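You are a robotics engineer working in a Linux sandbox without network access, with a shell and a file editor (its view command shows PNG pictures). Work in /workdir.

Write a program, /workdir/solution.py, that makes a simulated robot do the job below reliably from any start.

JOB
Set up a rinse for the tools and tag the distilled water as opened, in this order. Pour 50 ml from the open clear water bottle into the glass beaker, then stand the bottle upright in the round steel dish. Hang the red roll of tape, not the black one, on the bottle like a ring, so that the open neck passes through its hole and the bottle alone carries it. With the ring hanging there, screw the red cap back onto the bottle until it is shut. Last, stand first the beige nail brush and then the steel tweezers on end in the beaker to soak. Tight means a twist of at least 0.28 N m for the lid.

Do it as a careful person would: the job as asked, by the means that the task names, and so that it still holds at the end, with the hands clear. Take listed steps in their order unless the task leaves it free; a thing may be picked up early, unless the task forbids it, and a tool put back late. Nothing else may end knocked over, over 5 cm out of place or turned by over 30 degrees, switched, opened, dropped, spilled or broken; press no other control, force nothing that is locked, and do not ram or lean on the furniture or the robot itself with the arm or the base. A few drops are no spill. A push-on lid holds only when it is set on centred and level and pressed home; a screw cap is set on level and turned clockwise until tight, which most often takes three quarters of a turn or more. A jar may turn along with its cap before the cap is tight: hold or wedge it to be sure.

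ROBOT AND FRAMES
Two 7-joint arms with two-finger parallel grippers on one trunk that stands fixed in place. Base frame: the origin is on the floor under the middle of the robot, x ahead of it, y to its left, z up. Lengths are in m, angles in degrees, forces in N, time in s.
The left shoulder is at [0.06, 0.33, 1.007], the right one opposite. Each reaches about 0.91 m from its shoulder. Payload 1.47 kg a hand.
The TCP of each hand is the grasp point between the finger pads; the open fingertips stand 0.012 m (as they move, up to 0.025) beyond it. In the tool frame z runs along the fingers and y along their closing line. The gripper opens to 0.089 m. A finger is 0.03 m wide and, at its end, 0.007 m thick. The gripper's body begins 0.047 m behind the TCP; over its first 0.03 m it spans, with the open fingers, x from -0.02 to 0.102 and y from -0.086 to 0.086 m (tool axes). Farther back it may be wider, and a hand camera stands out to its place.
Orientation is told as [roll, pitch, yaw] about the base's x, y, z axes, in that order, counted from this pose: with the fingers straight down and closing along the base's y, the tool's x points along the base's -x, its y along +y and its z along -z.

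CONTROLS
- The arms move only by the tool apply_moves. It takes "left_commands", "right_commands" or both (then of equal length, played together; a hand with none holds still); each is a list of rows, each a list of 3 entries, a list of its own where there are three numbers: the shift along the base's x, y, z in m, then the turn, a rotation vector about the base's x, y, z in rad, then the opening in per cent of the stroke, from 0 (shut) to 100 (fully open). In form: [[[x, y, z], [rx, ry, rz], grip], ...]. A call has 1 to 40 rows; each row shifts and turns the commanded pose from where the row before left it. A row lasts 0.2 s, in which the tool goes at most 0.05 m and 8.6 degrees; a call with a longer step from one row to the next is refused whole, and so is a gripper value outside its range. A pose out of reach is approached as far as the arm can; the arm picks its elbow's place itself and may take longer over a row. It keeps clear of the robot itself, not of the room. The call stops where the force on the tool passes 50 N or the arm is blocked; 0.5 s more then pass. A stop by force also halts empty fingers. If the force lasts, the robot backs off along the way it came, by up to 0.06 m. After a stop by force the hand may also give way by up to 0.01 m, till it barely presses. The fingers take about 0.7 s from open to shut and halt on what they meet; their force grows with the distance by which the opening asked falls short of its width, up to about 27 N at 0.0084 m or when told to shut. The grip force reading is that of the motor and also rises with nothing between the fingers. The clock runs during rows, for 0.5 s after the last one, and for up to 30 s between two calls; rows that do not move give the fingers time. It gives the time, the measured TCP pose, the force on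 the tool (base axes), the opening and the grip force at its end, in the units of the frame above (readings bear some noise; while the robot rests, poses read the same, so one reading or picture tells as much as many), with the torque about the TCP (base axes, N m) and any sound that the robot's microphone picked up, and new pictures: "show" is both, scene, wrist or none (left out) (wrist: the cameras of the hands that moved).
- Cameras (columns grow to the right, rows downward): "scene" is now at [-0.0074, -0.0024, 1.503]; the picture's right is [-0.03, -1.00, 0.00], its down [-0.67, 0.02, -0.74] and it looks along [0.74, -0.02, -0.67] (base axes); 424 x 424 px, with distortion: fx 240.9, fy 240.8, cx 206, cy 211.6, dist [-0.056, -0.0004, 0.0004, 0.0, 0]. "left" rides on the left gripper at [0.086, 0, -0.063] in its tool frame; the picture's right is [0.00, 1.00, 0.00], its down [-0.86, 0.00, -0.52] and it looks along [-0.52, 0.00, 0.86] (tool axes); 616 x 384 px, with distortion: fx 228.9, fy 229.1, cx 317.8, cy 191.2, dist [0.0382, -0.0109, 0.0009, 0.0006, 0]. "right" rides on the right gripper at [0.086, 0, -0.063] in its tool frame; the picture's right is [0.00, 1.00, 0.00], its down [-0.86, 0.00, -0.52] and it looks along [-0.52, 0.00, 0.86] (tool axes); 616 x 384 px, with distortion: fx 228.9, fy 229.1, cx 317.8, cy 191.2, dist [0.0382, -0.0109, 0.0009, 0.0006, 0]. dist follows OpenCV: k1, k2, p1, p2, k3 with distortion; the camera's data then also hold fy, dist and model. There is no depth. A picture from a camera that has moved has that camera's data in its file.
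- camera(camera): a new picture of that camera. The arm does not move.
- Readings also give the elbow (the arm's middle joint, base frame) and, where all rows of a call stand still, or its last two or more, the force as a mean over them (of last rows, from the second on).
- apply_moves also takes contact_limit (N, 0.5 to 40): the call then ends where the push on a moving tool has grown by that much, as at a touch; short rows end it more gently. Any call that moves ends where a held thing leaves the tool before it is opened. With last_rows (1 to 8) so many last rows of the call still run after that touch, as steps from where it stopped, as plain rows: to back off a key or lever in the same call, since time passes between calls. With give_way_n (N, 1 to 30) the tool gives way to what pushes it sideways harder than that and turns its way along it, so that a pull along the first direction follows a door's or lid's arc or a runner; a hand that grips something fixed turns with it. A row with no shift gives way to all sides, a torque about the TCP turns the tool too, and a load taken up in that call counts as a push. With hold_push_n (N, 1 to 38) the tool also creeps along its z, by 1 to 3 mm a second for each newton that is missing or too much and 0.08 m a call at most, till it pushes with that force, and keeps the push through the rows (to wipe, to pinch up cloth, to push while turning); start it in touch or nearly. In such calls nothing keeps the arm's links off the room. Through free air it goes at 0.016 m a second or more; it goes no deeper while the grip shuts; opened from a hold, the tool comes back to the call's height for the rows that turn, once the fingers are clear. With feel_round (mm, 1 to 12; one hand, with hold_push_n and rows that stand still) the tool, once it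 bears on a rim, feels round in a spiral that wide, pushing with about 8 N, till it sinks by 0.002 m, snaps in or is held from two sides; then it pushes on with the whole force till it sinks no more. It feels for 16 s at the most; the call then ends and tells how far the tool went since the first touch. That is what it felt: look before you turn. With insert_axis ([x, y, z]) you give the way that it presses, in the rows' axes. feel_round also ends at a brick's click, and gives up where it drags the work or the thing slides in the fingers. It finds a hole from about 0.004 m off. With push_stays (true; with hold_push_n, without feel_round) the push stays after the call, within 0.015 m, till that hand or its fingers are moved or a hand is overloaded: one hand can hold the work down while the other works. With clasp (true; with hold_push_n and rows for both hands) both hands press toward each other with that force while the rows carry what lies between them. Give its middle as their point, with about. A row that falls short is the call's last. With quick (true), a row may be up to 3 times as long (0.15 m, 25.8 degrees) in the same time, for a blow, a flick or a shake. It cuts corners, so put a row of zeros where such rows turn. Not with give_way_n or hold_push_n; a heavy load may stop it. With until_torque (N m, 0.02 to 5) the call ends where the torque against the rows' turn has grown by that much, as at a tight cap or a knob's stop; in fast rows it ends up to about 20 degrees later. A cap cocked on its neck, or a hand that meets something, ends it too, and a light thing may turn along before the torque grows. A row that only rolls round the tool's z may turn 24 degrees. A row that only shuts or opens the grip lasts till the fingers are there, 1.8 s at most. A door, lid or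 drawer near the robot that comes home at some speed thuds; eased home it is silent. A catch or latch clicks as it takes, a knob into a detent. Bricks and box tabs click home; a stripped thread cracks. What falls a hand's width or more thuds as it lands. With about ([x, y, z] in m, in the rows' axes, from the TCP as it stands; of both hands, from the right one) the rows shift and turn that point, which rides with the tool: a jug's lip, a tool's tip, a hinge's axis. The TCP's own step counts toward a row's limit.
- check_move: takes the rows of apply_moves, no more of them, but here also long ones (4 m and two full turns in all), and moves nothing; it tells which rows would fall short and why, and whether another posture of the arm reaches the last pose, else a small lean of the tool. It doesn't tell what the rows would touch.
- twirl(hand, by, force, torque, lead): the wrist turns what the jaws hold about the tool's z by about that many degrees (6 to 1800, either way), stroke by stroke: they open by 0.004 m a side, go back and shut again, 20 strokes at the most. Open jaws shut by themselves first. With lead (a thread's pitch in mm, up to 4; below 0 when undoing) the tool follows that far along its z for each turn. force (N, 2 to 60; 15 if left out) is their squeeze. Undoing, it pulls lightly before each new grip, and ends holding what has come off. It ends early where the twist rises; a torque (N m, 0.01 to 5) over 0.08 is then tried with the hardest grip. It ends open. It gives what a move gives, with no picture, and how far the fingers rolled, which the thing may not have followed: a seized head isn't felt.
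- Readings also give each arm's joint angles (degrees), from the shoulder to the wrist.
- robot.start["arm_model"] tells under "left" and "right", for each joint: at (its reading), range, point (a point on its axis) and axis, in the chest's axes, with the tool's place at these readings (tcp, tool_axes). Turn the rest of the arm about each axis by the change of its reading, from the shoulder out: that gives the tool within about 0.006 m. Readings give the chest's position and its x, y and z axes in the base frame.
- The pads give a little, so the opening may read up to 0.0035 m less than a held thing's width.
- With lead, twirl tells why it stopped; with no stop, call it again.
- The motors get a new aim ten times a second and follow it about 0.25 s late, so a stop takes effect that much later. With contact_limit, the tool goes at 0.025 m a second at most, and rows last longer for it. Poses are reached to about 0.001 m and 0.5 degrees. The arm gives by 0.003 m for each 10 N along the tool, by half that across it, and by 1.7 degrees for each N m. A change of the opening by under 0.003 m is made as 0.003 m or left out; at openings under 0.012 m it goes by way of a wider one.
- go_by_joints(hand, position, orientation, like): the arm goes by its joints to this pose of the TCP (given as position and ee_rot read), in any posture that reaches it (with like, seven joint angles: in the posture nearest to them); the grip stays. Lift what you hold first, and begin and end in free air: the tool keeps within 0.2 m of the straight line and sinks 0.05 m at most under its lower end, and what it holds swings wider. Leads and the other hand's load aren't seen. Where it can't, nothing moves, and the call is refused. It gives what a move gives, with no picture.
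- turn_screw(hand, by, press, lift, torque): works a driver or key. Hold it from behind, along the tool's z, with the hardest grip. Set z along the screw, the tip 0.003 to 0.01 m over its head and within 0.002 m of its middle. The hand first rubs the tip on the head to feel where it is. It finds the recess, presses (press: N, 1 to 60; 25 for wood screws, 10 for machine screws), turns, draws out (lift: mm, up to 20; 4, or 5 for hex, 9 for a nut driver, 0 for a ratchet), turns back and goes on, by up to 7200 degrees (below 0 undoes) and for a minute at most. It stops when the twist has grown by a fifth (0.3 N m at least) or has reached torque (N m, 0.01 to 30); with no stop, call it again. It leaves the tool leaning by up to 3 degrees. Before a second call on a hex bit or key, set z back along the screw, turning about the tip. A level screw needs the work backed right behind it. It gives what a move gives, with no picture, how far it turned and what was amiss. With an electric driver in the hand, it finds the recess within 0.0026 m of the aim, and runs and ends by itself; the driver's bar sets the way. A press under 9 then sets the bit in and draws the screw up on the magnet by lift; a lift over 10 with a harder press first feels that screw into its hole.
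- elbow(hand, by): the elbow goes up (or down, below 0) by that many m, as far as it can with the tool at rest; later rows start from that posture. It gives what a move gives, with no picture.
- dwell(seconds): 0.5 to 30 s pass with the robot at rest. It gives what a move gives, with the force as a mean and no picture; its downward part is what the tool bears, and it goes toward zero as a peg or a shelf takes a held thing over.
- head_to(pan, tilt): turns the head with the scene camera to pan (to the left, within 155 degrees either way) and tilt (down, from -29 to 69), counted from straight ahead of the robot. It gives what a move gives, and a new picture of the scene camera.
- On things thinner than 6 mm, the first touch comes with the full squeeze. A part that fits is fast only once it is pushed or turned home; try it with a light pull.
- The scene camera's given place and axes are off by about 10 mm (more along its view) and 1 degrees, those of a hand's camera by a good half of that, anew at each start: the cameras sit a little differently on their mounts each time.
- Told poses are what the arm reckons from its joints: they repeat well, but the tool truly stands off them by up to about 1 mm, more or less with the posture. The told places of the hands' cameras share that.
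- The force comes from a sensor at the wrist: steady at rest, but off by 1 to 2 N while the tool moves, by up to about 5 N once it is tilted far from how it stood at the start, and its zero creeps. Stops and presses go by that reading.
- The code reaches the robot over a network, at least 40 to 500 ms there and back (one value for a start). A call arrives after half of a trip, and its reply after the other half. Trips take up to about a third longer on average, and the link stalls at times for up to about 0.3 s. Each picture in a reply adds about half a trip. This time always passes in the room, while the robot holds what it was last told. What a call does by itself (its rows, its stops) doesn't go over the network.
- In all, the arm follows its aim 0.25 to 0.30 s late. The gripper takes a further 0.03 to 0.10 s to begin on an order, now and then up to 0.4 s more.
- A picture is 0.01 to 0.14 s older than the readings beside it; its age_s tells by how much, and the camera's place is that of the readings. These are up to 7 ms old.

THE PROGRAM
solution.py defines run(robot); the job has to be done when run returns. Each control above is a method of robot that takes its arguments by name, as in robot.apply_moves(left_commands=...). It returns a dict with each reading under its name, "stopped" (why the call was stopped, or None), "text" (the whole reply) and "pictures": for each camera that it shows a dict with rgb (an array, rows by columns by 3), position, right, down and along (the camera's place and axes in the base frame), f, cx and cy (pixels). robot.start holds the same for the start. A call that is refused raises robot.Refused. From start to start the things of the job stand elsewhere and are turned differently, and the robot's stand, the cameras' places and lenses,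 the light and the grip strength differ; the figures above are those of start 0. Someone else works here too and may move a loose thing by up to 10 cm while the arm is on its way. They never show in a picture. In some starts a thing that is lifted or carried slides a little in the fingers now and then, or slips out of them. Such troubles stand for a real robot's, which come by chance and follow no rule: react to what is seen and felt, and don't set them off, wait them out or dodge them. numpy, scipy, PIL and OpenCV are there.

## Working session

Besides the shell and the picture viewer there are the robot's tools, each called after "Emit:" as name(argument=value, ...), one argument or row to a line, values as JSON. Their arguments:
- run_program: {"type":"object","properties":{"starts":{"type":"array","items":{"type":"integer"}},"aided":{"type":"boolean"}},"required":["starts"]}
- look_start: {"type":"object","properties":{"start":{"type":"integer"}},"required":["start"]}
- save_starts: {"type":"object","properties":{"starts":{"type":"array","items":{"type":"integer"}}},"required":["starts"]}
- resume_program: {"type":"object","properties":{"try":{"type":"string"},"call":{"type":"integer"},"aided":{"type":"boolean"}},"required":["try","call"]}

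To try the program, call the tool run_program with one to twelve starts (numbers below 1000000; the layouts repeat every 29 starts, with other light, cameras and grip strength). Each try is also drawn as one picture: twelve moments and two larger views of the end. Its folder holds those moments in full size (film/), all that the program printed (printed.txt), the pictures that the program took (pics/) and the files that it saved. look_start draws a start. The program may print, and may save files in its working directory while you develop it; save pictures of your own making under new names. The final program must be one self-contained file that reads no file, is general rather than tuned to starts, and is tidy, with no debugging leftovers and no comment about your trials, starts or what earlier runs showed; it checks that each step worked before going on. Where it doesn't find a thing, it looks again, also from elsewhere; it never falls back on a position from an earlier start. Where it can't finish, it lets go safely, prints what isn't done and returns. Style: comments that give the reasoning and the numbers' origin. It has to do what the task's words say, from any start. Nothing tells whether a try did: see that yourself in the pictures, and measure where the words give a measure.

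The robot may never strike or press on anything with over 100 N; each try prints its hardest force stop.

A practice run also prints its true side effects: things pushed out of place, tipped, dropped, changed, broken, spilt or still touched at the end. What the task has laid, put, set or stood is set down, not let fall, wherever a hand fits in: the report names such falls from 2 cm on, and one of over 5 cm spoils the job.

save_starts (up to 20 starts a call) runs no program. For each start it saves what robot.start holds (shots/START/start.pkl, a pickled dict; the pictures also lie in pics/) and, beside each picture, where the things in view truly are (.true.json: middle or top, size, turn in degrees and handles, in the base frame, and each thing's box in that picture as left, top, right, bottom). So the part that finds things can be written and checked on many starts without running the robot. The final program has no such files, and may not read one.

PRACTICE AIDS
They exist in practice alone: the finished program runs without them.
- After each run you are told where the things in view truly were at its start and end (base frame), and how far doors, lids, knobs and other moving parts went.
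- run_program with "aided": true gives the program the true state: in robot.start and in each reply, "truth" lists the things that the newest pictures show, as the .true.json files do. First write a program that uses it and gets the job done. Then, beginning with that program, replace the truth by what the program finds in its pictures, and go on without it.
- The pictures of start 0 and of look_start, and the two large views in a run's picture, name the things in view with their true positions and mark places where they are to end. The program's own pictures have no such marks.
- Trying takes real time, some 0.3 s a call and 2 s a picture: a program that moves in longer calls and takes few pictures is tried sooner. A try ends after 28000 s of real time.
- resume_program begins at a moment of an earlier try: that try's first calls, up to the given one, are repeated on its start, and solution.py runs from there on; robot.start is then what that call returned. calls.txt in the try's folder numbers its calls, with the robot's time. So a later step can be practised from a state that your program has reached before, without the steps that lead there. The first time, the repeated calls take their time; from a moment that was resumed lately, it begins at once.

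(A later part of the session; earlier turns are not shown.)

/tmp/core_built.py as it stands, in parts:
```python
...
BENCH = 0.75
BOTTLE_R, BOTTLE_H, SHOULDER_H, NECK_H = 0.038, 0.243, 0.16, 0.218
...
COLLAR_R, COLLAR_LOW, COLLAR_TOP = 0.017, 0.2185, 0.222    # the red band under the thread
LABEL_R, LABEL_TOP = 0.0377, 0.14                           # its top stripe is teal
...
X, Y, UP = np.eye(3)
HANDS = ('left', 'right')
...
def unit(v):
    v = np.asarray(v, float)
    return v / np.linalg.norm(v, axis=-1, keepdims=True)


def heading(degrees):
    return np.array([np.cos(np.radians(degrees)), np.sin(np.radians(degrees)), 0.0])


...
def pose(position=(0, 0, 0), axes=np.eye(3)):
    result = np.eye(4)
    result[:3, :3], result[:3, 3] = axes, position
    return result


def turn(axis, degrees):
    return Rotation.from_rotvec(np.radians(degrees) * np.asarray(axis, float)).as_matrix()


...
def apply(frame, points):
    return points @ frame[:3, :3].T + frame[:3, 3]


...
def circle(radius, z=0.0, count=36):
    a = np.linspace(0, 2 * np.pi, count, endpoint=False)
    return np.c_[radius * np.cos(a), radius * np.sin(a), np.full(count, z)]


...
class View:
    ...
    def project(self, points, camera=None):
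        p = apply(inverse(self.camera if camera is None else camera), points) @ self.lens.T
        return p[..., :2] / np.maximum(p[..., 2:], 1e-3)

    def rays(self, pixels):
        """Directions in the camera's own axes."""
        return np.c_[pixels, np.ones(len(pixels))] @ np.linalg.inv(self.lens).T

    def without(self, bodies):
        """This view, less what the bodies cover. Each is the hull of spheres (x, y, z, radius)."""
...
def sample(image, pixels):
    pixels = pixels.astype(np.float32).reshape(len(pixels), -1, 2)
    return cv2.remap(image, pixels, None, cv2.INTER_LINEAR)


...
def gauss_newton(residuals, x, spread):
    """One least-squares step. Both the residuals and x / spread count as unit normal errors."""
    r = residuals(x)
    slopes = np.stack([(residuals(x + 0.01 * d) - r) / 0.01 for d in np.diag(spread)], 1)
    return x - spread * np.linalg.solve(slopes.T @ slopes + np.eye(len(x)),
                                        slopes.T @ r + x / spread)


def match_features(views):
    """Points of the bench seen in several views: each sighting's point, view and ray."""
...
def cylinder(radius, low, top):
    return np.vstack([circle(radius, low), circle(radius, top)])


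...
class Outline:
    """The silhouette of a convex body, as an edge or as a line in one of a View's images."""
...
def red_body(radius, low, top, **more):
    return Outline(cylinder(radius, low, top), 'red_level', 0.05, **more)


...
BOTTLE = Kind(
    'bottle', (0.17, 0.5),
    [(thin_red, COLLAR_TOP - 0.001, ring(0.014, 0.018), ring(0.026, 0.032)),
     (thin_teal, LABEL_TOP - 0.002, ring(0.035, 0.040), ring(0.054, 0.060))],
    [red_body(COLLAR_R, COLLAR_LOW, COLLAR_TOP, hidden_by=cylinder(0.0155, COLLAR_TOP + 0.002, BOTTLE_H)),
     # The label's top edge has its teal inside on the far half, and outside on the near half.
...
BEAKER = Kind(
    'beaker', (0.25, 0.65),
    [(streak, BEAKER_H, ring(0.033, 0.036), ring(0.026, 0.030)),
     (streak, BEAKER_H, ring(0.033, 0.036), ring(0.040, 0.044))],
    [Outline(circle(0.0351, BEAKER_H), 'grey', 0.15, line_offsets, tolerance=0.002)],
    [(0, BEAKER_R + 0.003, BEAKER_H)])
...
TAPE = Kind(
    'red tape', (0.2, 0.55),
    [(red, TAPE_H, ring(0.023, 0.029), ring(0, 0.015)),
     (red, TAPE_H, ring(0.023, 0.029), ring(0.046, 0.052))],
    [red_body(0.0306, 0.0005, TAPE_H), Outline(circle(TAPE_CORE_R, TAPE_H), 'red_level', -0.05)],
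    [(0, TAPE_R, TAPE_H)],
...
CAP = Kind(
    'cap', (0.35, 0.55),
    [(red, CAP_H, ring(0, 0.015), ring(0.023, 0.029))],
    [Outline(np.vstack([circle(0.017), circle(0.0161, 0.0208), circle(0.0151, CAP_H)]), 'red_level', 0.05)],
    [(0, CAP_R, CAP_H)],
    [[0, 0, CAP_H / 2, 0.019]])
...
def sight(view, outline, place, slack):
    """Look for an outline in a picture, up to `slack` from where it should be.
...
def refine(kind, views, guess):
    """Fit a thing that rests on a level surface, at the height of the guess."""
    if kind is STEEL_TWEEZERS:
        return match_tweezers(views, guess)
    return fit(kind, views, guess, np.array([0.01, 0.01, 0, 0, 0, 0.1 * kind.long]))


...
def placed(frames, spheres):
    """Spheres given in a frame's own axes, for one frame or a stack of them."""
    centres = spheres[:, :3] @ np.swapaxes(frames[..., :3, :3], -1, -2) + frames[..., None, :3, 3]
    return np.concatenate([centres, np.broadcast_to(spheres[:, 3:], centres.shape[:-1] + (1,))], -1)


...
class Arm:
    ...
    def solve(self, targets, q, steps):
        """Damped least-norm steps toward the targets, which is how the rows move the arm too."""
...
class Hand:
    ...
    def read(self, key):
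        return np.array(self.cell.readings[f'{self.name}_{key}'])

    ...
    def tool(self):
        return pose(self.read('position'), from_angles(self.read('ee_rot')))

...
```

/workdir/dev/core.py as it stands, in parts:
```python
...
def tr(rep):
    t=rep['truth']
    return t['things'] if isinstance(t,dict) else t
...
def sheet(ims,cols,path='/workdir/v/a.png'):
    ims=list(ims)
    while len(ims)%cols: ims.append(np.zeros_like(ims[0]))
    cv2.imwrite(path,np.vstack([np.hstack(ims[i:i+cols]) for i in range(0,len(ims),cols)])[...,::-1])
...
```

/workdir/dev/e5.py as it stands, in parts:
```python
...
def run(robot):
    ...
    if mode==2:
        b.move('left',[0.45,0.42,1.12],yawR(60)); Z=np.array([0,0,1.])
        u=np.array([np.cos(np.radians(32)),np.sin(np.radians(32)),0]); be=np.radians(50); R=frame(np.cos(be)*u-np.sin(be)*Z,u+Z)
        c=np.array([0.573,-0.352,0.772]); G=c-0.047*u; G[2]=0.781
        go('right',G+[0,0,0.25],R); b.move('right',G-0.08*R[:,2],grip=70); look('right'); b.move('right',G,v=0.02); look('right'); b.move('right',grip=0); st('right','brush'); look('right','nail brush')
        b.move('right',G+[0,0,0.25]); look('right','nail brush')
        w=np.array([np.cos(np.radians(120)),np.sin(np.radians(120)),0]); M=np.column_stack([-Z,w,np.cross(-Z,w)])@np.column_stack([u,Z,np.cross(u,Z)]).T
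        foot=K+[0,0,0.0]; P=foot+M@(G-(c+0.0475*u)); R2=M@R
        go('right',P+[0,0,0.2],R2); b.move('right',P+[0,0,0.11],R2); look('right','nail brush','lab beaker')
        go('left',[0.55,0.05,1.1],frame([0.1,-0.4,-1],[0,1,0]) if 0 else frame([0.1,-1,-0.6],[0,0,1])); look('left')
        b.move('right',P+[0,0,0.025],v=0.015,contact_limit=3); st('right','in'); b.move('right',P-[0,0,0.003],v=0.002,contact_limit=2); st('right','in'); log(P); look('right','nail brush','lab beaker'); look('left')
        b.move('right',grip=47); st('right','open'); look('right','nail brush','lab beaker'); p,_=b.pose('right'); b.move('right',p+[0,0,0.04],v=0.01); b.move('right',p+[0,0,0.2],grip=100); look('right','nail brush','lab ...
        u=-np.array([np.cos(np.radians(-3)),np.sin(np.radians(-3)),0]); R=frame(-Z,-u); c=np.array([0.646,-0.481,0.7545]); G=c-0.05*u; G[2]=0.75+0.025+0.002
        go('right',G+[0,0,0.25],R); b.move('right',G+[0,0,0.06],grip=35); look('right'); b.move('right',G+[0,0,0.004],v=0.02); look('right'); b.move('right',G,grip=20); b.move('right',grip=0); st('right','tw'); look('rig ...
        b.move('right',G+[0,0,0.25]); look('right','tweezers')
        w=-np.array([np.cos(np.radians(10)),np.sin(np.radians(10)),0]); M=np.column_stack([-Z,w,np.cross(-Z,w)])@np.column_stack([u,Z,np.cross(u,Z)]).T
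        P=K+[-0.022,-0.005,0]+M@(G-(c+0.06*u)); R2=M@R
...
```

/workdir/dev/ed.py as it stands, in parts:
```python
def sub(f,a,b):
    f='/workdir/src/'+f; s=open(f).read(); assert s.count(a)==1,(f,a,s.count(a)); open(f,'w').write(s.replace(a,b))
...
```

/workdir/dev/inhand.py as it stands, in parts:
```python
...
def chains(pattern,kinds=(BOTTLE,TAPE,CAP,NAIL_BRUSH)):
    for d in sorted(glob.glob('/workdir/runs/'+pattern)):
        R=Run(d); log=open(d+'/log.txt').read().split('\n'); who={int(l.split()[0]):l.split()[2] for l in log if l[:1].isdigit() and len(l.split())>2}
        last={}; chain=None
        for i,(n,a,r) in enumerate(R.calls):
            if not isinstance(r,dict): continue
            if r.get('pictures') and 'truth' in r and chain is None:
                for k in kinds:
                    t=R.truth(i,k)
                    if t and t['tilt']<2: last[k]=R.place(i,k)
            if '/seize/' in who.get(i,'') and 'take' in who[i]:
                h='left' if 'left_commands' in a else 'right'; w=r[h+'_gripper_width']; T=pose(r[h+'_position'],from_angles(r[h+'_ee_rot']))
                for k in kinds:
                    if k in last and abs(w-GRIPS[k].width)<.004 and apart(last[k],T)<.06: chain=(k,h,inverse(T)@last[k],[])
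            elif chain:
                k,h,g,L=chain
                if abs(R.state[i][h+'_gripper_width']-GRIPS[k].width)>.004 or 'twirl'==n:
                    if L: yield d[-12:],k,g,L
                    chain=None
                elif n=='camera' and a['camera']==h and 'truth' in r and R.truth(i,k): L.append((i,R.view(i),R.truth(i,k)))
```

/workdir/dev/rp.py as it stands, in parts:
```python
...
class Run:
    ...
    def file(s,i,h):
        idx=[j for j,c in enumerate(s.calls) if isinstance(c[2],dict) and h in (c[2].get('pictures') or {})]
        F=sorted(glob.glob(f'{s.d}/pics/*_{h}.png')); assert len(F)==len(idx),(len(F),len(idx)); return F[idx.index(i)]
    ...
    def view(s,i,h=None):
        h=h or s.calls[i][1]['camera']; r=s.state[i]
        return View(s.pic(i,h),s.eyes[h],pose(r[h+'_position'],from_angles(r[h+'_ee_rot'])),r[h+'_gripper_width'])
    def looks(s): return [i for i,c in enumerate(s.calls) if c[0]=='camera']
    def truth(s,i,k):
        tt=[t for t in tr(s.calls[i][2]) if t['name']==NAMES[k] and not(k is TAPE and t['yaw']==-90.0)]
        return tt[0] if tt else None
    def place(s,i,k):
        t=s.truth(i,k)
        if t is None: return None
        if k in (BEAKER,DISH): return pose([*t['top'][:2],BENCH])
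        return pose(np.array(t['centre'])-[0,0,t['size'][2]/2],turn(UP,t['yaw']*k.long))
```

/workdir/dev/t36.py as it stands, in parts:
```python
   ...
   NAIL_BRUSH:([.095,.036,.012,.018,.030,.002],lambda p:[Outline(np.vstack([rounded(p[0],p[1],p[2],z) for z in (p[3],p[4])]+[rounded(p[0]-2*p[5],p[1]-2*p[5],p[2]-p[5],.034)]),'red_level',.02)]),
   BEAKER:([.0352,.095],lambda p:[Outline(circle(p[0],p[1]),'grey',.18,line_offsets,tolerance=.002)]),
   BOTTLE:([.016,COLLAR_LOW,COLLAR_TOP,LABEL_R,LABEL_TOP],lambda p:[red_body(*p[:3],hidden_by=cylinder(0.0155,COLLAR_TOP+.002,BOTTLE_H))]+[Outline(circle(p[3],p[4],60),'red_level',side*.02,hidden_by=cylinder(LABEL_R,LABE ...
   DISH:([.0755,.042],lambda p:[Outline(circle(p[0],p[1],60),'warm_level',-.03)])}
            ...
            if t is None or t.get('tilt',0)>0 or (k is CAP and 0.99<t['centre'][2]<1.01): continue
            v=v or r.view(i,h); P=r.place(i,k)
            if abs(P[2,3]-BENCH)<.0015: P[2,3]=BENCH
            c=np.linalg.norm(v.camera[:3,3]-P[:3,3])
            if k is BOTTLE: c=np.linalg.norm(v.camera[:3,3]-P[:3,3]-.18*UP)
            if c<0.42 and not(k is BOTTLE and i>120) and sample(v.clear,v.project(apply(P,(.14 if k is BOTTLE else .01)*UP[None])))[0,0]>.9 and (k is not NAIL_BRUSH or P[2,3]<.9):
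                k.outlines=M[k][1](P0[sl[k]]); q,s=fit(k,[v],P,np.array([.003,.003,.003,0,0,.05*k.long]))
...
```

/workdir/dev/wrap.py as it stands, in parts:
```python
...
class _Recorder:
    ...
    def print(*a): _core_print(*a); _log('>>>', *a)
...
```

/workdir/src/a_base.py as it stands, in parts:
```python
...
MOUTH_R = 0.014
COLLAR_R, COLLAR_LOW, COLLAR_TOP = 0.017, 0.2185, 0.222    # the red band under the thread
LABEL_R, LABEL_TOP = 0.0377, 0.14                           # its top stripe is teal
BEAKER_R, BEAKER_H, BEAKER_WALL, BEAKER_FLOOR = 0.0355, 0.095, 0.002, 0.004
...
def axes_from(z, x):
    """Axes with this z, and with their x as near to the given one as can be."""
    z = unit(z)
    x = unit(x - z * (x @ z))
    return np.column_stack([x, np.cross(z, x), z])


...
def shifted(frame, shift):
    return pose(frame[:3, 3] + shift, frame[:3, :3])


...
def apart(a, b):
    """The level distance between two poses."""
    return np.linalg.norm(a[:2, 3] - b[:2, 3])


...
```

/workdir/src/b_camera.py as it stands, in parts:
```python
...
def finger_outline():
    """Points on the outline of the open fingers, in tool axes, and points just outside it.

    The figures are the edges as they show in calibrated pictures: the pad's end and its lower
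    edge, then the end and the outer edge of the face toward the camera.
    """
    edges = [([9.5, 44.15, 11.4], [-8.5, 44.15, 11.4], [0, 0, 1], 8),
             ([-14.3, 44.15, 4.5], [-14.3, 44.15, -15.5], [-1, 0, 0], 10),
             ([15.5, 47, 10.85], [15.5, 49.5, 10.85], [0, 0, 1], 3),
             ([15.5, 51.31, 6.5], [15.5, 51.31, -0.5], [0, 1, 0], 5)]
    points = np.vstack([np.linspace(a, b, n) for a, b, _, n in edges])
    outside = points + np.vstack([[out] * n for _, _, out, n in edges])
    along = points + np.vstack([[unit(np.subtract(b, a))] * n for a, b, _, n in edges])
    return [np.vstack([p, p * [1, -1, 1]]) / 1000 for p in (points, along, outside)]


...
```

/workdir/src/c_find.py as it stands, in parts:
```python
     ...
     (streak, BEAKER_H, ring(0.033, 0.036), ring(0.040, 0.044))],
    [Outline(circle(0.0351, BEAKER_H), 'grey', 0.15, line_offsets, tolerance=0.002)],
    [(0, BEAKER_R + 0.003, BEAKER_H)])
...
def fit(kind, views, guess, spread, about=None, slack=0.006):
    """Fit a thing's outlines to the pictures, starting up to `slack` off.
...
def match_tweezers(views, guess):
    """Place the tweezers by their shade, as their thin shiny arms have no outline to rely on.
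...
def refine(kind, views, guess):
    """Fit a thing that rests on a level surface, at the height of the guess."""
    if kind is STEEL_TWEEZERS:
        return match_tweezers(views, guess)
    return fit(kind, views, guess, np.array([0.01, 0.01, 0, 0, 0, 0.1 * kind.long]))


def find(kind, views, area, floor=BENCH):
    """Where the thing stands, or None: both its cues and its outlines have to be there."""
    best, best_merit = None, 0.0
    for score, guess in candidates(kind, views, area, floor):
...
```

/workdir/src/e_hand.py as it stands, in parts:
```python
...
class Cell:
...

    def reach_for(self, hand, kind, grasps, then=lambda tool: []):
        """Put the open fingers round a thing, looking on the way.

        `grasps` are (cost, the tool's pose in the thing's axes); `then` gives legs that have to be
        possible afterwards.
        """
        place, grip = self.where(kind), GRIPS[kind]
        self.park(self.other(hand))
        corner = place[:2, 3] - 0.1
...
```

View /workdir/v/a.png

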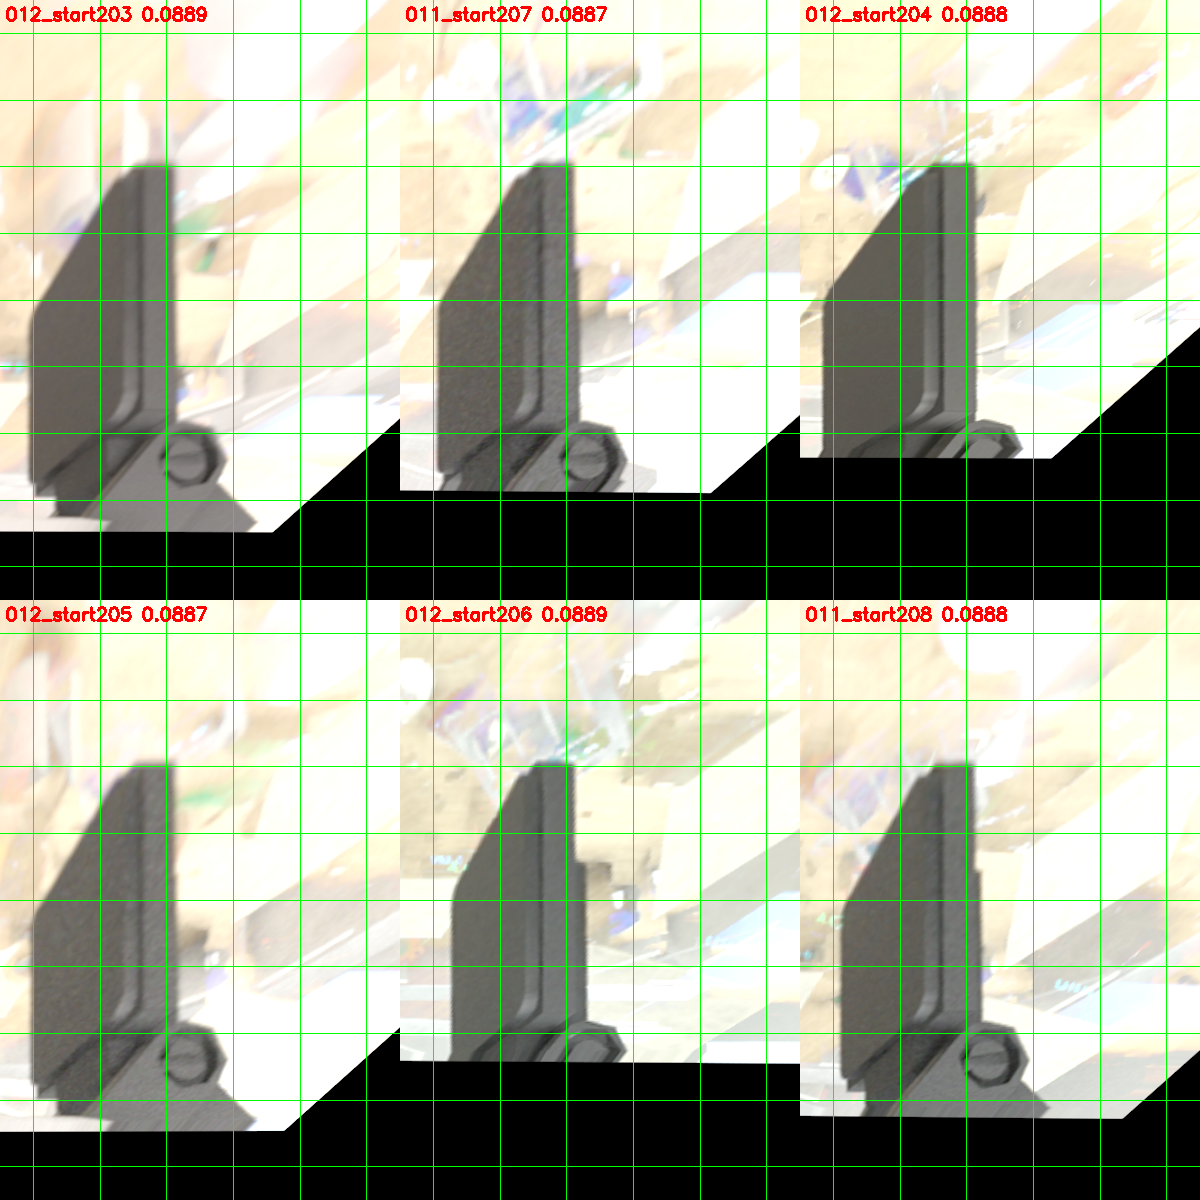

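```bash
cd /workdir/dev; export OMP_NUM_THREADS=1 OPENBLAS_NUM_THREADS=1; cat > t38.py <<'E'
from rp import *
for d in sorted(glob.glob('/workdir/runs/01[12]_*')):
    R=Run(d); views=[R.view(i,h) for i in range(5) for h in HANDS]; owner=np.array([0,1]*5)
    point,seen_in,rays0=match_features(views); told=np.array([v.camera for v in views]); focal=229
    def misses(x,weight):
        six=x[:12].reshape(2,6)[owner]+x[22:].reshape(-1,6); L=x[12:22].reshape(2,5)[owner][seen_in]
        r2=(rays0[:,:2]**2).sum(1,keepdims=True); rays=np.c_[rays0[:,:2]*(1+L[:,:1]+L[:,3:4]*r2)*np.c_[1+0*r2,1+L[:,4:]]+L[:,1:3],rays0[:,2]]
        origin=(told[:,:3,3]+np.einsum('vij,vj->vi',told[:,:3,:3],six[:,:3]))[seen_in]
        axes=(told[:,:3,:3]@Rotation.from_rotvec(six[:,3:]).as_matrix())[seen_in]
        d=unit(np.einsum('nij,nj->ni',axes,rays)); across=(np.eye(3)-d[:,:,None]*d[:,None])*weight[:,None,None]
        terms=np.concatenate([across,across@origin[...,None]],2).reshape(-1,12)
        sums=np.stack([np.bincount(point,t) for t in terms.T],1).reshape(-1,3,4)
        places=np.linalg.solve(sums[...,:3]+1e-9*np.eye(3),sums[...,3:])[...,0]
        local=np.einsum('nij,ni->nj',axes,places[point]-origin)
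        return (local[:,:2]/local[:,2:]-rays[:,:2])*focal,local[:,2]
    out=[]
    for free in (0,1):
        spread=np.r_[np.tile([.004,.004,.008]+[.008]*3,2),np.tile([.02,.02,.02,.01,.003],2)*(free+1e-5),np.tile([.0004]*3+[.0007]*3,10)]
        x,weight=np.zeros(len(spread)),np.ones(len(point))
        for scale in (2,1,.6,.4,.4,.4):
            miss,depth=misses(x,weight); trust=1/(1+(miss**2).sum(1)/scale**2)**(1 if scale>.5 else 2); weight=trust*(.4/np.maximum(depth,.1))**2+1e-6
            x=gauss_newton(lambda x:(misses(x,weight)[0]*np.sqrt(trust)[:,None]).ravel()/.3,x,spread)
        m=np.linalg.norm(misses(x,weight)[0],axis=1); RC=np.array([[0,1,0],[-.857,0,-.515],[-.515,0,.857]]).T
        print(d[-12:],free,len(m),(m<.5).sum(),np.median(m).round(3),'views rms',x[22:].reshape(-1,6).std(0)*1000,'dL',RC@x[:3]*1000,'dR',RC@x[6:9]*1000,*(('f%',x[[12,17]]*100,'c px',x[[13,14,18,19]]*229,'k1*100',x[[15,20]]*100) if free else ()))
E
python3 t38.py
```

```text
011_start205 0 1408 1090 0.124 views rms [0.09 0.13 0.15 0.2  0.25 0.34] dL [-0.12  0.1  -1.72] dR [ 0.48  1.21 -2.55]
011_start205 1 1408 1082 0.132 views rms [0.09 0.11 0.13 0.18 0.28 0.23] dL [ 1.36  0.32 -2.44] dR [ 2.73  1.01 -3.19] f% [-0.22 -0.29] c px [-0.19  0.68  0.15  1.29] k1*100 [-0.14 -0.25]
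011_start206 0 1811 1426 0.122 views rms [0.12 0.13 0.12 0.3  0.3  0.41] dL [ 0.72  0.57 -2.4 ] dR [ 1.35  0.28 -3.23]
011_start206 1 1811 1425 0.123 views rms [0.14 0.13 0.09 0.32 0.28 0.28] dL [ 1.68  0.09 -3.37] dR [ 3.83  0.88 -4.57] f% [-0.31 -0.69] c px [ 0.2  -0.07 -0.24  0.38] k1*100 [-0.1  -0.03]
011_start207 0 2082 1559 0.138 views rms [0.1  0.09 0.1  0.13 0.26 0.4 ] dL [-0.57  1.61 -1.86] dR [ 1.11  2.44 -0.88]
011_start207 1 2082 1564 0.138 views rms [0.09 0.11 0.14 0.15 0.21 0.33] dL [-0.25  1.79 -1.72] dR [ 2.31  2.48 -1.76] f% [ 0.03 -0.25] c px [0.1  0.12 0.06 0.38] k1*100 [-0.06 -0.03]
011_start208 0 1911 1440 0.135 views rms [0.13 0.1  0.18 0.16 0.21 0.25] dL [ 0.58  0.95 -1.93] dR [ 0.76  0.93 -1.85]
011_start208 1 1911 1454 0.137 views rms [0.13 0.09 0.21 0.12 0.17 0.22] dL [ 2.11  1.23 -3.44] dR [ 1.92  1.6  -2.46] f% [-0.32 -0.25] c px [-0.23  0.37 -0.25  0.75] k1*100 [-0.15 -0.09]
012_start203 0 1704 1316 0.134 views rms [0.12 0.07 0.09 0.27 0.18 0.29] dL [-0.72  1.04 -2.09] dR [-0.87  1.68 -2.58]
012_start203 1 1704 1312 0.129 views rms [0.11 0.1  0.08 0.3  0.19 0.24] dL [ 0.62  1.05 -3.03] dR [ 0.1   1.47 -3.19] f% [-0.31 -0.17] c px [-0.09  0.26  0.04 -0.08] k1*100 [-0.02 -0.12]
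012_start204 0 1396 1079 0.134 views rms [0.12 0.05 0.12 0.12 0.21 0.18] dL [ 0.35 -0.2  -2.32] dR [ 0.36 -1.02 -1.92]
012_start204 1 1396 1070 0.129 views rms [0.12 0.07 0.11 0.13 0.17 0.12] dL [ 1.33 -0.67 -2.9 ] dR [ 2.23 -0.96 -2.96] f% [-0.16 -0.34] c px [ 0.06  0.42 -0.04  0.62] k1*100 [-0.13 -0.13]
012_start205 0 1402 1063 0.131 views rms [0.11 0.11 0.15 0.13 0.25 0.22] dL [-0.66 -0.35 -1.84] dR [ 0.29  0.54 -2.79]
012_start205 1 1402 1062 0.133 views rms [0.1  0.12 0.13 0.1  0.21 0.23] dL [ 0.79 -0.36 -3.5 ] dR [ 0.48  1.35 -1.34] f% [-0.45  0.16] c px [-0.11  0.01 -0.28  0.8 ] k1*100 [-0.01  0.06]
012_start206 0 1846 1454 0.13 views rms [0.18 0.13 0.12 0.26 0.21 0.39] dL [ 0.26  0.55 -2.43] dR [ 1.17  0.57 -2.51]
012_start206 1 1846 1461 0.127 views rms [0.17 0.13 0.07 0.27 0.28 0.34] dL [ 1.45  0.31 -3.34] dR [ 3.67  0.8  -4.36] f% [-0.33 -0.71] c px [0.02 0.05 0.   0.26] k1*100 [-0.09 -0.05]
```

```bash
cd /workdir/dev; export OMP_NUM_THREADS=1 OPENBLAS_NUM_THREADS=1; python3 - <<'E'
s=open('t36.py').read()
s=s.replace("BOTTLE:([.016,COLLAR_LOW,COLLAR_TOP,LABEL_R,LABEL_TOP],lambda p:[red_body(*p[:3],hidden_by=cylinder(0.0155,COLLAR_TOP+.002,BOTTLE_H))]+[Outline(circle(p[3],p[4],60),",
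"BOTTLE:([.016,COLLAR_LOW,COLLAR_TOP,LABEL_R,LABEL_TOP]+[0]*8,lambda p:[Outline(skew(cylinder(*p[:3]),p[5:9],.017),'red_level',.05,hidden_by=cylinder(0.0155,COLLAR_TOP+.002,BOTTLE_H))]+[Outline(skew(circle(p[3],p[4],60),p[9:13],.038),")
s=s.replace("M={TAPE","def skew(b,p,r): return b+np.c_[np.full(len(b),p[0]),np.full(len(b),p[1]),b[:,:2]@p[2:4]/r]\nM={TAPE")
s=s.replace("P=r.place(i,k)\n","P=r.place(i,k)\n            if k in (BOTTLE,BEAKER,CAP,TAPE): P=pose(P[:3,3],turn(UP,t['yaw']))\n")
s=s.replace("for free in (0,1)","for free in (0.2,1)")
open('t39.py','w').write(s)
E
time python3 t39.py '01[12]_*'
```

```text
404 {'red tape': 64, 'cap': 99, 'nail brush': 50, 'beaker': 45, 'bottle': 90, 'dish': 56}
cost 6602
  red tape [30.61  0.7  19.47 20.26]
  cap [16.2   0.55 20.15 15.61 16.76]
  nail brush [94.42 35.5  12.64 17.11 31.46  1.75]
  beaker [34.43 92.79]
  bottle [ 16.89 218.79 222.76  37.81 140.15   0.39  -0.06  -0.1    0.07   0.21  -0.15  -0.01  -0.19]
  dish [75.58 42.26]
cost 6593
  red tape [30.6   0.82 19.59 20.25]
  cap [16.2   0.58 20.2  15.64 16.76]
  nail brush [94.5  35.53 12.64 17.14 31.48  1.73]
  beaker [34.45 92.82]
  bottle [ 16.9  218.84 222.83  37.84 140.15   0.36  -0.03  -0.09   0.06   0.15  -0.11   0.01  -0.19]
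  dish [75.59 42.31]
011_start205 left tool mm [-0.49  0.21 -0.09] deg [ 0.18 -0.02 -0.07] sd [0.34 0.29 0.25] 0.06
011_start205 right tool mm [ 0.97 -2.   -1.37] deg [ 0.01  0.21 -0.04] sd [0.34 0.31 0.25] 0.07
011_start206 left tool mm [-1.   -0.4  -1.02] deg [0.14 0.07 0.04] sd [0.34 0.32 0.24] 0.06
011_start206 right tool mm [ 1.63  1.28 -1.52] deg [ 0.17 -0.14 -0.21] sd [0.32 0.27 0.25] 0.05
011_start207 left tool mm [-0.91  1.77 -0.97] deg [ 0.28 -0.22 -0.05] sd [0.32 0.26 0.22] 0.06
011_start207 right tool mm [-0.84  2.75 -3.81] deg [ 0.39 -0.17 -0.28] sd [0.34 0.29 0.27] 0.06
011_start208 left tool mm [-0.18 -0.31 -1.16] deg [0.09 0.05 0.04] sd [0.39 0.29 0.26] 0.06
011_start208 right tool mm [ 1.14  1.68 -0.87] deg [ 0.   -0.03  0.29] sd [0.26 0.24 0.21] 0.05
012_start203 left tool mm [-1.7   1.09 -0.98] deg [ 0.3  -0.11  0.16] sd [0.27 0.23 0.21] 0.05
012_start203 right tool mm [-2.23  0.41 -3.39] deg [ 0.3   0.06 -0.12] sd [0.43 0.38 0.28] 0.08
012_start204 left tool mm [-0.76 -1.82 -1.44] deg [ 0.16  0.22 -0.03] sd [0.27 0.26 0.2 ] 0.05
012_start204 right tool mm [ 1.28 -1.59 -0.52] deg [-0.13  0.16  0.2 ] sd [0.31 0.27 0.24] 0.06
012_start205 left tool mm [-0.59  0.33  0.15] deg [ 0.13 -0.06 -0.06] sd [0.26 0.22 0.2 ] 0.05
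012_start205 right tool mm [ 0.98 -0.18 -1.47] deg [ 0.03 -0.02  0.06] sd [0.37 0.3  0.26] 0.06
012_start206 left tool mm [-1.5  -0.29 -0.8 ] deg [0.29 0.   0.03] sd [0.32 0.3  0.23] 0.06
012_start206 right tool mm [ 1.86 -1.23 -1.35] deg [ 0.05  0.14 -0.13] sd [0.28 0.25 0.23] 0.06
real	0m42.043s
user	0m42.445s
sys	0m2.015s
```

```bash
cd /workdir/dev; export OMP_NUM_THREADS=1 OPENBLAS_NUM_THREADS=1; python3 - <<'E'
s=open('t36.py').read()
s=s.replace("if c<0.42 and","if c<(0.14 if k is BOTTLE else 0.42) and").replace("[.016,COLLAR_LOW,COLLAR_TOP,LABEL_R,LABEL_TOP],lambda p:[red_body(*p[:3],","[.0155,COLLAR_LOW,COLLAR_TOP,LABEL_R,LABEL_TOP,.016],lambda p:[Outline(np.vstack([circle(p[0],p[1]),circle(p[5],p[2])]),'red_level',.05,")
s=s.replace("for free in (0,1)","for free in (0.0,1)")
open('t39.py','w').write(s)
E
time python3 t39.py '01[12]_*' | grep -v left
```

```text
340 {'red tape': 64, 'cap': 100, 'nail brush': 50, 'beaker': 47, 'bottle': 23, 'dish': 56}
cost 6255
  red tape [30.68  0.11 18.85 20.32]
  cap [16.19  0.36 20.   15.47 16.75]
  nail brush [93.82 35.27 12.55 17.08 31.37  1.83]
  beaker [34.31 92.52]
  bottle [ 15.76 217.91 221.9   37.31 140.65  16.01]
  dish [75.59 41.99]
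cost 5292
  red tape [30.58  0.71 19.44 20.23]
  cap [16.2   0.59 20.11 15.61 16.73]
  nail brush [94.56 35.56 12.66 16.98 31.38  1.77]
  beaker [34.44 92.74]
  bottle [ 16.   218.94 222.95  37.8  140.34  16.18]
  dish [75.56 42.15]
011_start205 right tool mm [ 1.53 -2.31 -1.36] deg [-0.1   0.25 -0.04] sd [0.36 0.32 0.27] 0.07
011_start206 right tool mm [ 2.27  1.7  -0.89] deg [-0.08 -0.22 -0.33] sd [0.34 0.3  0.29] 0.06
011_start207 right tool mm [-0.78  2.37 -4.51] deg [ 0.53  0.11 -0.11] sd [0.39 0.36 0.33] 0.08
011_start208 right tool mm [ 1.44  1.39 -0.8 ] deg [-0.04  0.17  0.29] sd [0.31 0.28 0.24] 0.06
012_start203 right tool mm [-2.38  0.45 -3.26] deg [ 0.32  0.08 -0.13] sd [0.46 0.43 0.32] 0.09
012_start204 right tool mm [ 1.92 -1.91 -0.44] deg [-0.25  0.19  0.17] sd [0.33 0.3  0.27] 0.06
012_start205 right tool mm [ 1.54 -0.09 -1.14] deg [-0.12 -0.    0.11] sd [0.38 0.3  0.29] 0.06
012_start206 right tool mm [ 2.72 -1.56 -0.91] deg [-0.24  0.15 -0.17] sd [0.31 0.31 0.26] 0.08
real	0m29.295s
user	0m30.133s
sys	0m1.580s
```

```bash
cd /workdir/dev; export OMP_NUM_THREADS=1 OPENBLAS_NUM_THREADS=1; python3 - <<'E'
from ed import *
sub('b_camera','''    edges = [([9.5, 44.15, 11.4], [-8.5, 44.15, 11.4], [0, 0, 1], 8),
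             ([-14.3, 44.15, 4.5], [-14.3, 44.15, -15.5], [-1, 0, 0], 10),
             ([15.5, 47, 10.85], [15.5, 49.5, 10.85], [0, 0, 1], 3),
             ([15.5, 51.31, 6.5], [15.5, 51.31, -0.5], [0, 1, 0], 5)]''','''    edges = [([9.5, 44.15, 10.1], [-8.5, 44.15, 10.1], [0, 0, 1], 8),
             ([-14.3, 44.15, 3.2], [-14.3, 44.15, -16.8], [-1, 0, 0], 10),
             ([15.5, 47, 9.55], [15.5, 49.5, 9.55], [0, 0, 1], 3),
             ([15.5, 51.31, 5.2], [15.5, 51.31, -1.8], [0, 1, 0], 5)]''')
E
cat ed.py; rm -f ../runs/*/cal.pkl; cat > t40.py <<'E'
from rp import *
ims=[]
for d in sorted(glob.glob('/workdir/runs/01[12]_*')):
    R=Run(d)
    for i in R.looks():
        t=R.truth(i,BEAKER)
        if not t: continue
        h=R.calls[i][1]['camera']; P=pose([*t['top'][:2],BENCH],turn(UP,t['yaw'])); cam=np.array(R.calls[i][2]['pictures'][h]['position'])
        e=cam-P[:3,3]-.093*UP
        if np.linalg.norm(e)>.21 or e[2]/np.linalg.norm(e)<.6: continue
        v=R.view(i); q,s=refine(BEAKER,[v],P)
        if s<.45: continue
        x,y=np.meshgrid(*[np.arange(-50,50,.4)]*2); im=sample(v.rgb,v.project(apply(q,np.stack([x,y,0*x+93],-1)/1000)))
        for a in range(0,360,10): cv2.circle(im,tuple(((heading(a)[:2]*34.6+50)/.4*16).astype(int)),12,(0,255,0),-1,cv2.LINE_AA,4)
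        cv2.putText(im,f'{d[-3:]}/{i} {s:.2f}',(2,12),0,.4,(255,255,0)); ims.append(im)
print(len(ims)); sheet(ims[:24],6)
E
python3 t40.py
```

```text
def sub(f,a,b):
    f='/workdir/src/'+f; s=open(f).read(); assert s.count(a)==1,(f,a,s.count(a)); open(f,'w').write(s.replace(a,b))
def cut(f,a,b,new):
    f='/workdir/src/'+f; s=open(f).read(); assert s.count(a)==1,(f,a,s.count(a)); i=s.index(a); j=s.index(b,i+1) if b else len(s); open(f,'w').write(s[:i]+new+s[j:])
39Traceback (most recent call last):
  File "<stdin>", line 2, in <module>
  File "/workdir/dev/ed.py", line 2, in sub
    f='/workdir/src/'+f; s=open(f).read(); assert s.count(a)==1,(f,a,s.count(a)); open(f,'w').write(s.replace(a,b))
                           ~~~~^^^
FileNotFoundError: [Errno 2] No such file or directory: '/workdir/src/b_camera'
```

View /workdir/v/a.png

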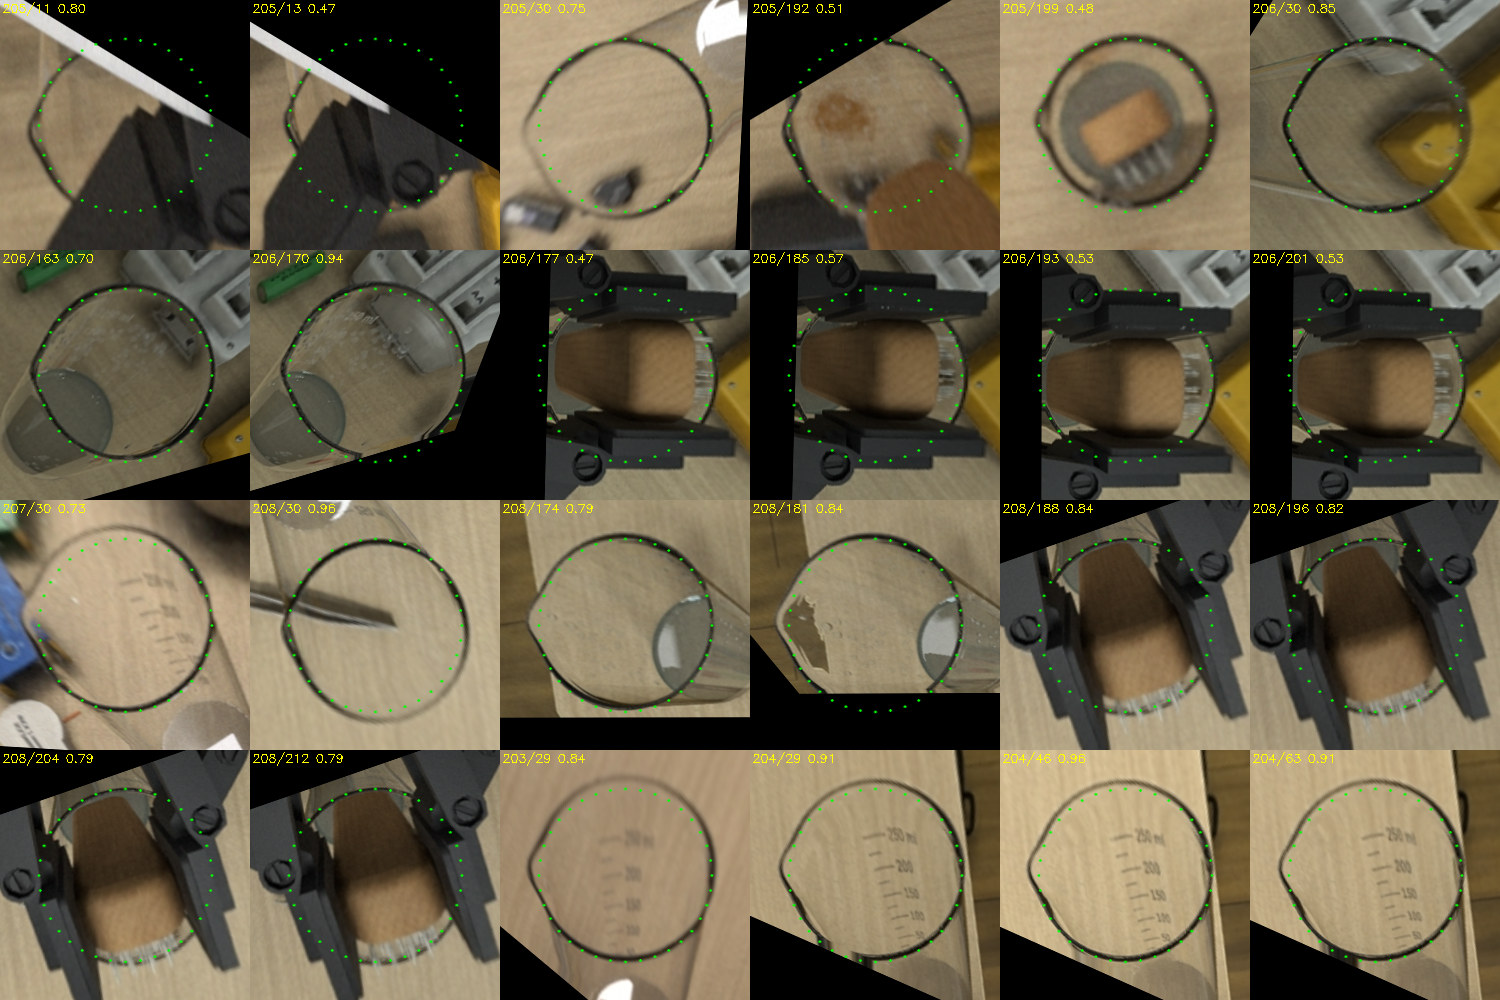

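```bash
cd /workdir/dev; export OMP_NUM_THREADS=1 OPENBLAS_NUM_THREADS=1; python3 - <<'E'
from ed import *
sub('b_camera.py','''    edges = [([9.5, 44.15, 11.4], [-8.5, 44.15, 11.4], [0, 0, 1], 8),
             ([-14.3, 44.15, 4.5], [-14.3, 44.15, -15.5], [-1, 0, 0], 10),
             ([15.5, 47, 10.85], [15.5, 49.5, 10.85], [0, 0, 1], 3),
             ([15.5, 51.31, 6.5], [15.5, 51.31, -0.5], [0, 1, 0], 5)]''','''    edges = [([9.5, 44.15, 10.1], [-8.5, 44.15, 10.1], [0, 0, 1], 8),
             ([-14.3, 44.15, 3.2], [-14.3, 44.15, -16.8], [-1, 0, 0], 10),
             ([15.5, 47, 9.55], [15.5, 49.5, 9.55], [0, 0, 1], 3),
             ([15.5, 51.31, 5.2], [15.5, 51.31, -1.8], [0, 1, 0], 5)]''')
sub('a_base.py','COLLAR_R, COLLAR_LOW, COLLAR_TOP = 0.017, 0.2185, 0.222 ','COLLAR_R, COLLAR_LOW, COLLAR_TOP = 0.016, 0.2185, 0.2225')
sub('c_find.py','''    [Outline(circle(0.0351, BEAKER_H), 'grey', 0.15, line_offsets, tolerance=0.002)],''','''    [Outline(np.vstack([circle(0.0347, 0.0935), [0.0388, 0, 0.0935]]),             # rim and spout
             'grey', 0.15, line_offsets, tolerance=0.002)],''')
sub('c_find.py','''        return match_tweezers(views, guess)
''','''        return match_tweezers(views, guess)
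    if kind is BEAKER:                           # its spout may point any way, and matters no further
        place, support = max((fit(kind, views, pose(guess[:3, 3], turn(UP, angle)),
                                  np.array([0.01, 0.01, 0, 0, 0, 0.1])) for angle in range(0, 360, 30)),
                             key=lambda fitted: fitted[1])
        return pose(place[:3, 3]), support
''')
E
rm -f ../runs/*/cal.pkl; python3 - <<'E'
s=open('t36.py').read()
s=s.replace("if c<0.42 and","if c<(0.14 if k is BOTTLE else 0.42) and")
s=s.replace("BEAKER:([.0352,.095],lambda p:[Outline(circle(p[0],p[1]),","BEAKER:([.0347,.0935,.0388,.0935],lambda p:[Outline(np.vstack([circle(p[0],p[1]),[-p[2],0,p[3]]]),")
s=s.replace("P=r.place(i,k)\n","P=r.place(i,k)\n            if k is BEAKER: P=pose(P[:3,3],turn(UP,t['yaw']))\n").replace("for free in (0,1)","for free in (0,)")
s=s[:s.index('RC=np')]
open('t39.py','w').write(s)
E
python3 t39.py '01[12]_*'
```

```text
332 {'red tape': 62, 'cap': 99, 'nail brush': 49, 'beaker': 43, 'bottle': 23, 'dish': 56}
cost 6156
  red tape [30.72  1.2  19.97 20.34]
  cap [16.27  0.4  20.09 15.73 16.81]
  nail brush [94.3  35.44 12.62 17.23 31.44  1.71]
  beaker [34.25 93.49 37.97 92.85]
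  bottle [ 16.31 217.86 221.94  37.43 139.76]
  dish [75.73 42.47]
```

```bash
cd /workdir/dev; export OMP_NUM_THREADS=1 OPENBLAS_NUM_THREADS=1; python3 - <<'E'
from ed import *
sub('a_base.py','0.016, 0.2185, 0.2225','0.0162, 0.218, 0.222 ')
sub('c_find.py','circle(0.0347, 0.0935), [0.0388, 0, 0.0935]]),             #','circle(0.0345, 0.0935), [0.0383, 0, 0.093]]),              #')
E
cat > t41.py <<'E'
from rp import *
rng=np.random.default_rng(0); S={}
for d in sorted(glob.glob('/workdir/runs/'+sys.argv[1])):
    R=Run(d); log=open(d+'/log.txt').read().split('\n'); who={int(l.split()[0]):l.split()[2] for l in log if l[:1].isdigit() and len(l.split())>2}; P=None
    for i in range(1,len(R.calls)):
        if not isinstance(R.calls[i][2],dict) or not R.calls[i][2].get('pictures'): continue
        t=[t for t in tr(R.calls[i][2]) if t['name']=='lab beaker']
        if t: P=pose([*(np.array(t[0]['centre'])+.002*heading(t[0]['yaw']))[:2],BENCH])
        w=who[i].replace('persist/','').replace('soak_brush/','').replace('soak_tweezers/','')
        if P is None or R.calls[i][0]!='camera' or not w.endswith(('pour/look','let_run/look','soak/look','watch/look')): continue
        if 'dish' in w or 'stand_b' in w or 'reach_for' in w: continue
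        v=R.view(i); h=R.calls[i][1]['camera']; lean_=np.degrees(np.arccos(v.tool[2,0]))
        if 'soak/look' in w and 'go/move' not in who[i-1]: continue
        if 'pour/look' in w: w+=str(int(lean_>80))
        if v.width>.065 and v.width<.075: v=v.without([placed(v.tool@pose([-.14,0,0],axes_from(X,UP)),np.array(BOTTLE.spheres))])
        q,s=refine(BEAKER,[v],shifted(P,np.r_[rng.normal(0,.0015,2),0])); F=[]
        for k in range(6):
            g=shifted(P,rng.uniform(.025,.09)*heading(rng.uniform(0,360))); q2,s2=refine(BEAKER,[v],g)
            if apart(q2,P)>.012: F.append(s2)
        S.setdefault(w,[]).append(f'{d[-3:]}/{i}:{s:.2f}({apart(q,P)*1000:.0f}mm,F{max(F):.2f})')
for k,v in S.items(): print(k,*v)
E
time python3 t41.py '01[12]*'
```

```text
pour/look0 205/30:0.76(2mm,F0.48) 206/30:0.90(3mm,F0.29) 207/30:0.66(5mm,F0.31) 208/30:0.96(4mm,F0.38) 203/29:0.78(4mm,F0.27) 204/29:1.00(2mm,F0.46) 204/46:1.00(2mm,F0.33) 204/63:1.00(2mm,F0.17) 204/105:1.00(2mm,F0.41) 204/122:1.00(2mm,F0.40) 204/139:0.98(2mm,F0.34) 204/181:1.00(2mm,F0.19) 205/29:0.75(1mm,F0.25) 206/29:0.87(4mm,F0.54)
pour/look1 205/32:0.77(2mm,F0.27) 206/32:0.90(2mm,F0.31) 207/32:0.50(5mm,F0.13) 208/32:0.73(5mm,F0.27) 203/31:0.67(5mm,F0.34) 204/31:0.43(6mm,F0.00) 204/48:0.43(6mm,F0.43) 204/65:0.40(3mm,F0.23) 204/107:0.43(6mm,F0.40) 204/124:0.37(2mm,F0.22) 204/141:0.40(7mm,F0.20) 204/183:0.40(3mm,F0.27) 205/31:0.73(2mm,F0.27) 206/31:0.91(4mm,F0.44)
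soak/look 205/190:0.60(4mm,F0.35) 205/232:0.54(3mm,F0.30) 206/173:1.00(2mm,F0.17) 206/181:1.00(2mm,F0.36) 206/189:1.00(4mm,F0.34) 206/197:1.00(4mm,F0.50) 207/185:0.70(5mm,F0.17) 207/193:0.50(7mm,F0.39) 207/201:0.58(2mm,F0.16) 207/209:0.67(4mm,F0.33) 208/184:1.00(2mm,F0.36) 208/192:1.00(2mm,F0.31) 208/200:1.00(2mm,F0.17) 208/208:1.00(2mm,F0.17) 203/156:0.82(3mm,F0.23) 203/178:0.89(4mm,F0.20) 204/315:0.85(0mm,F0.35) 204/355:0.89(1mm,F0.31) 205/155:0.92(1mm,F0.38) 205/177:0.89(1mm,F0.29) 206/157:0.92(1mm,F0.26)
soak/watch/look 205/199:0.91(1mm,F0.14)
soak/where/watch/look 205/212:0.72(2mm,F0.28) 205/219:0.37(3mm,F0.27)
pour/let_run/look 203/45:0.63(4mm,F0.20) 204/197:0.43(3mm,F0.30) 205/45:0.70(1mm,F0.27) 206/45:0.92(4mm,F0.34)
over_beaker/watch/look 203/165:1.00(3mm,F0.23) 203/187:1.00(2mm,F0.18) 204/324:1.00(1mm,F0.22) 204/364:0.97(2mm,F0.16) 205/164:0.99(2mm,F0.16) 205/186:0.93(2mm,F0.15) 206/166:1.00(4mm,F0.12)
pour/where/watch/look 204/37:0.99(1mm,F0.29) 204/40:0.91(1mm,F0.26) 204/54:0.99(1mm,F0.22) 204/57:0.95(1mm,F0.23) 204/96:0.97(2mm,F0.18) 204/99:0.95(1mm,F0.30) 204/113:0.99(2mm,F0.19) 204/116:0.93(1mm,F0.25) 204/130:0.97(2mm,F0.20) 204/133:0.92(2mm,F0.29) 204/172:0.99(1mm,F0.15) 204/175:0.95(1mm,F0.17)
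real	0m35.581s
user	0m35.937s
sys	0m0.156s
```

```bash
cd /workdir/dev; export OMP_NUM_THREADS=1 OPENBLAS_NUM_THREADS=1; cat > t42.py <<'E'
from rp import *
ims=[]
for a in sys.argv[1:]:
    d,i=a.split('/'); i=int(i); R=Run(glob.glob(f'/workdir/runs/{d[:3]}_start{d[4:]}')[0])
    for j in range(1,i+1):
        if isinstance(R.calls[j][2],dict) and R.calls[j][2].get('pictures'):
            t=[t for t in tr(R.calls[j][2]) if t['name']=='lab beaker']
            if t: P=pose([*(np.array(t[0]['centre'])+.002*heading(t[0]['yaw']))[:2],BENCH],turn(UP,t[0]['yaw']+180))
    v=R.view(i); q,s=fit(BEAKER,[v],P,np.array([.01,.01,0,0,0,.1])); o=BEAKER.outlines[0]
    pts,found,n,am=sight(v,o,q,0); px=v.project(pts); c=(px.min(0)+px.max(0))/2; r=np.ptp(px,axis=0).max()*.62; k=200/r
    M=np.array([[k,0,200-k*c[0]],[0,k,200-k*c[1]]]); im=cv2.warpAffine(v.rgb,M,(400,400),flags=cv2.INTER_CUBIC)
    for p,f,w in zip(px,found,n):
        cv2.circle(im,tuple(((p@M[:,:2].T+M[:,2])*16).astype(int)),25,(0,255,0) if w.any() else (255,0,0),-1,cv2.LINE_AA,4)
    cv2.putText(im,f'{a} {s:.2f} {am[0]/am[1]:.2f} {am[1]/am[2]:.2f}',(2,14),0,.5,(255,255,0)); ims.append(im)
sheet(ims,4)
E
python3 t42.py 012_204/31 011_207/32 012_203/31 011_207/193 011_205/190 011_205/219 011_207/30 012_205/29
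```

```text
(no output)
```

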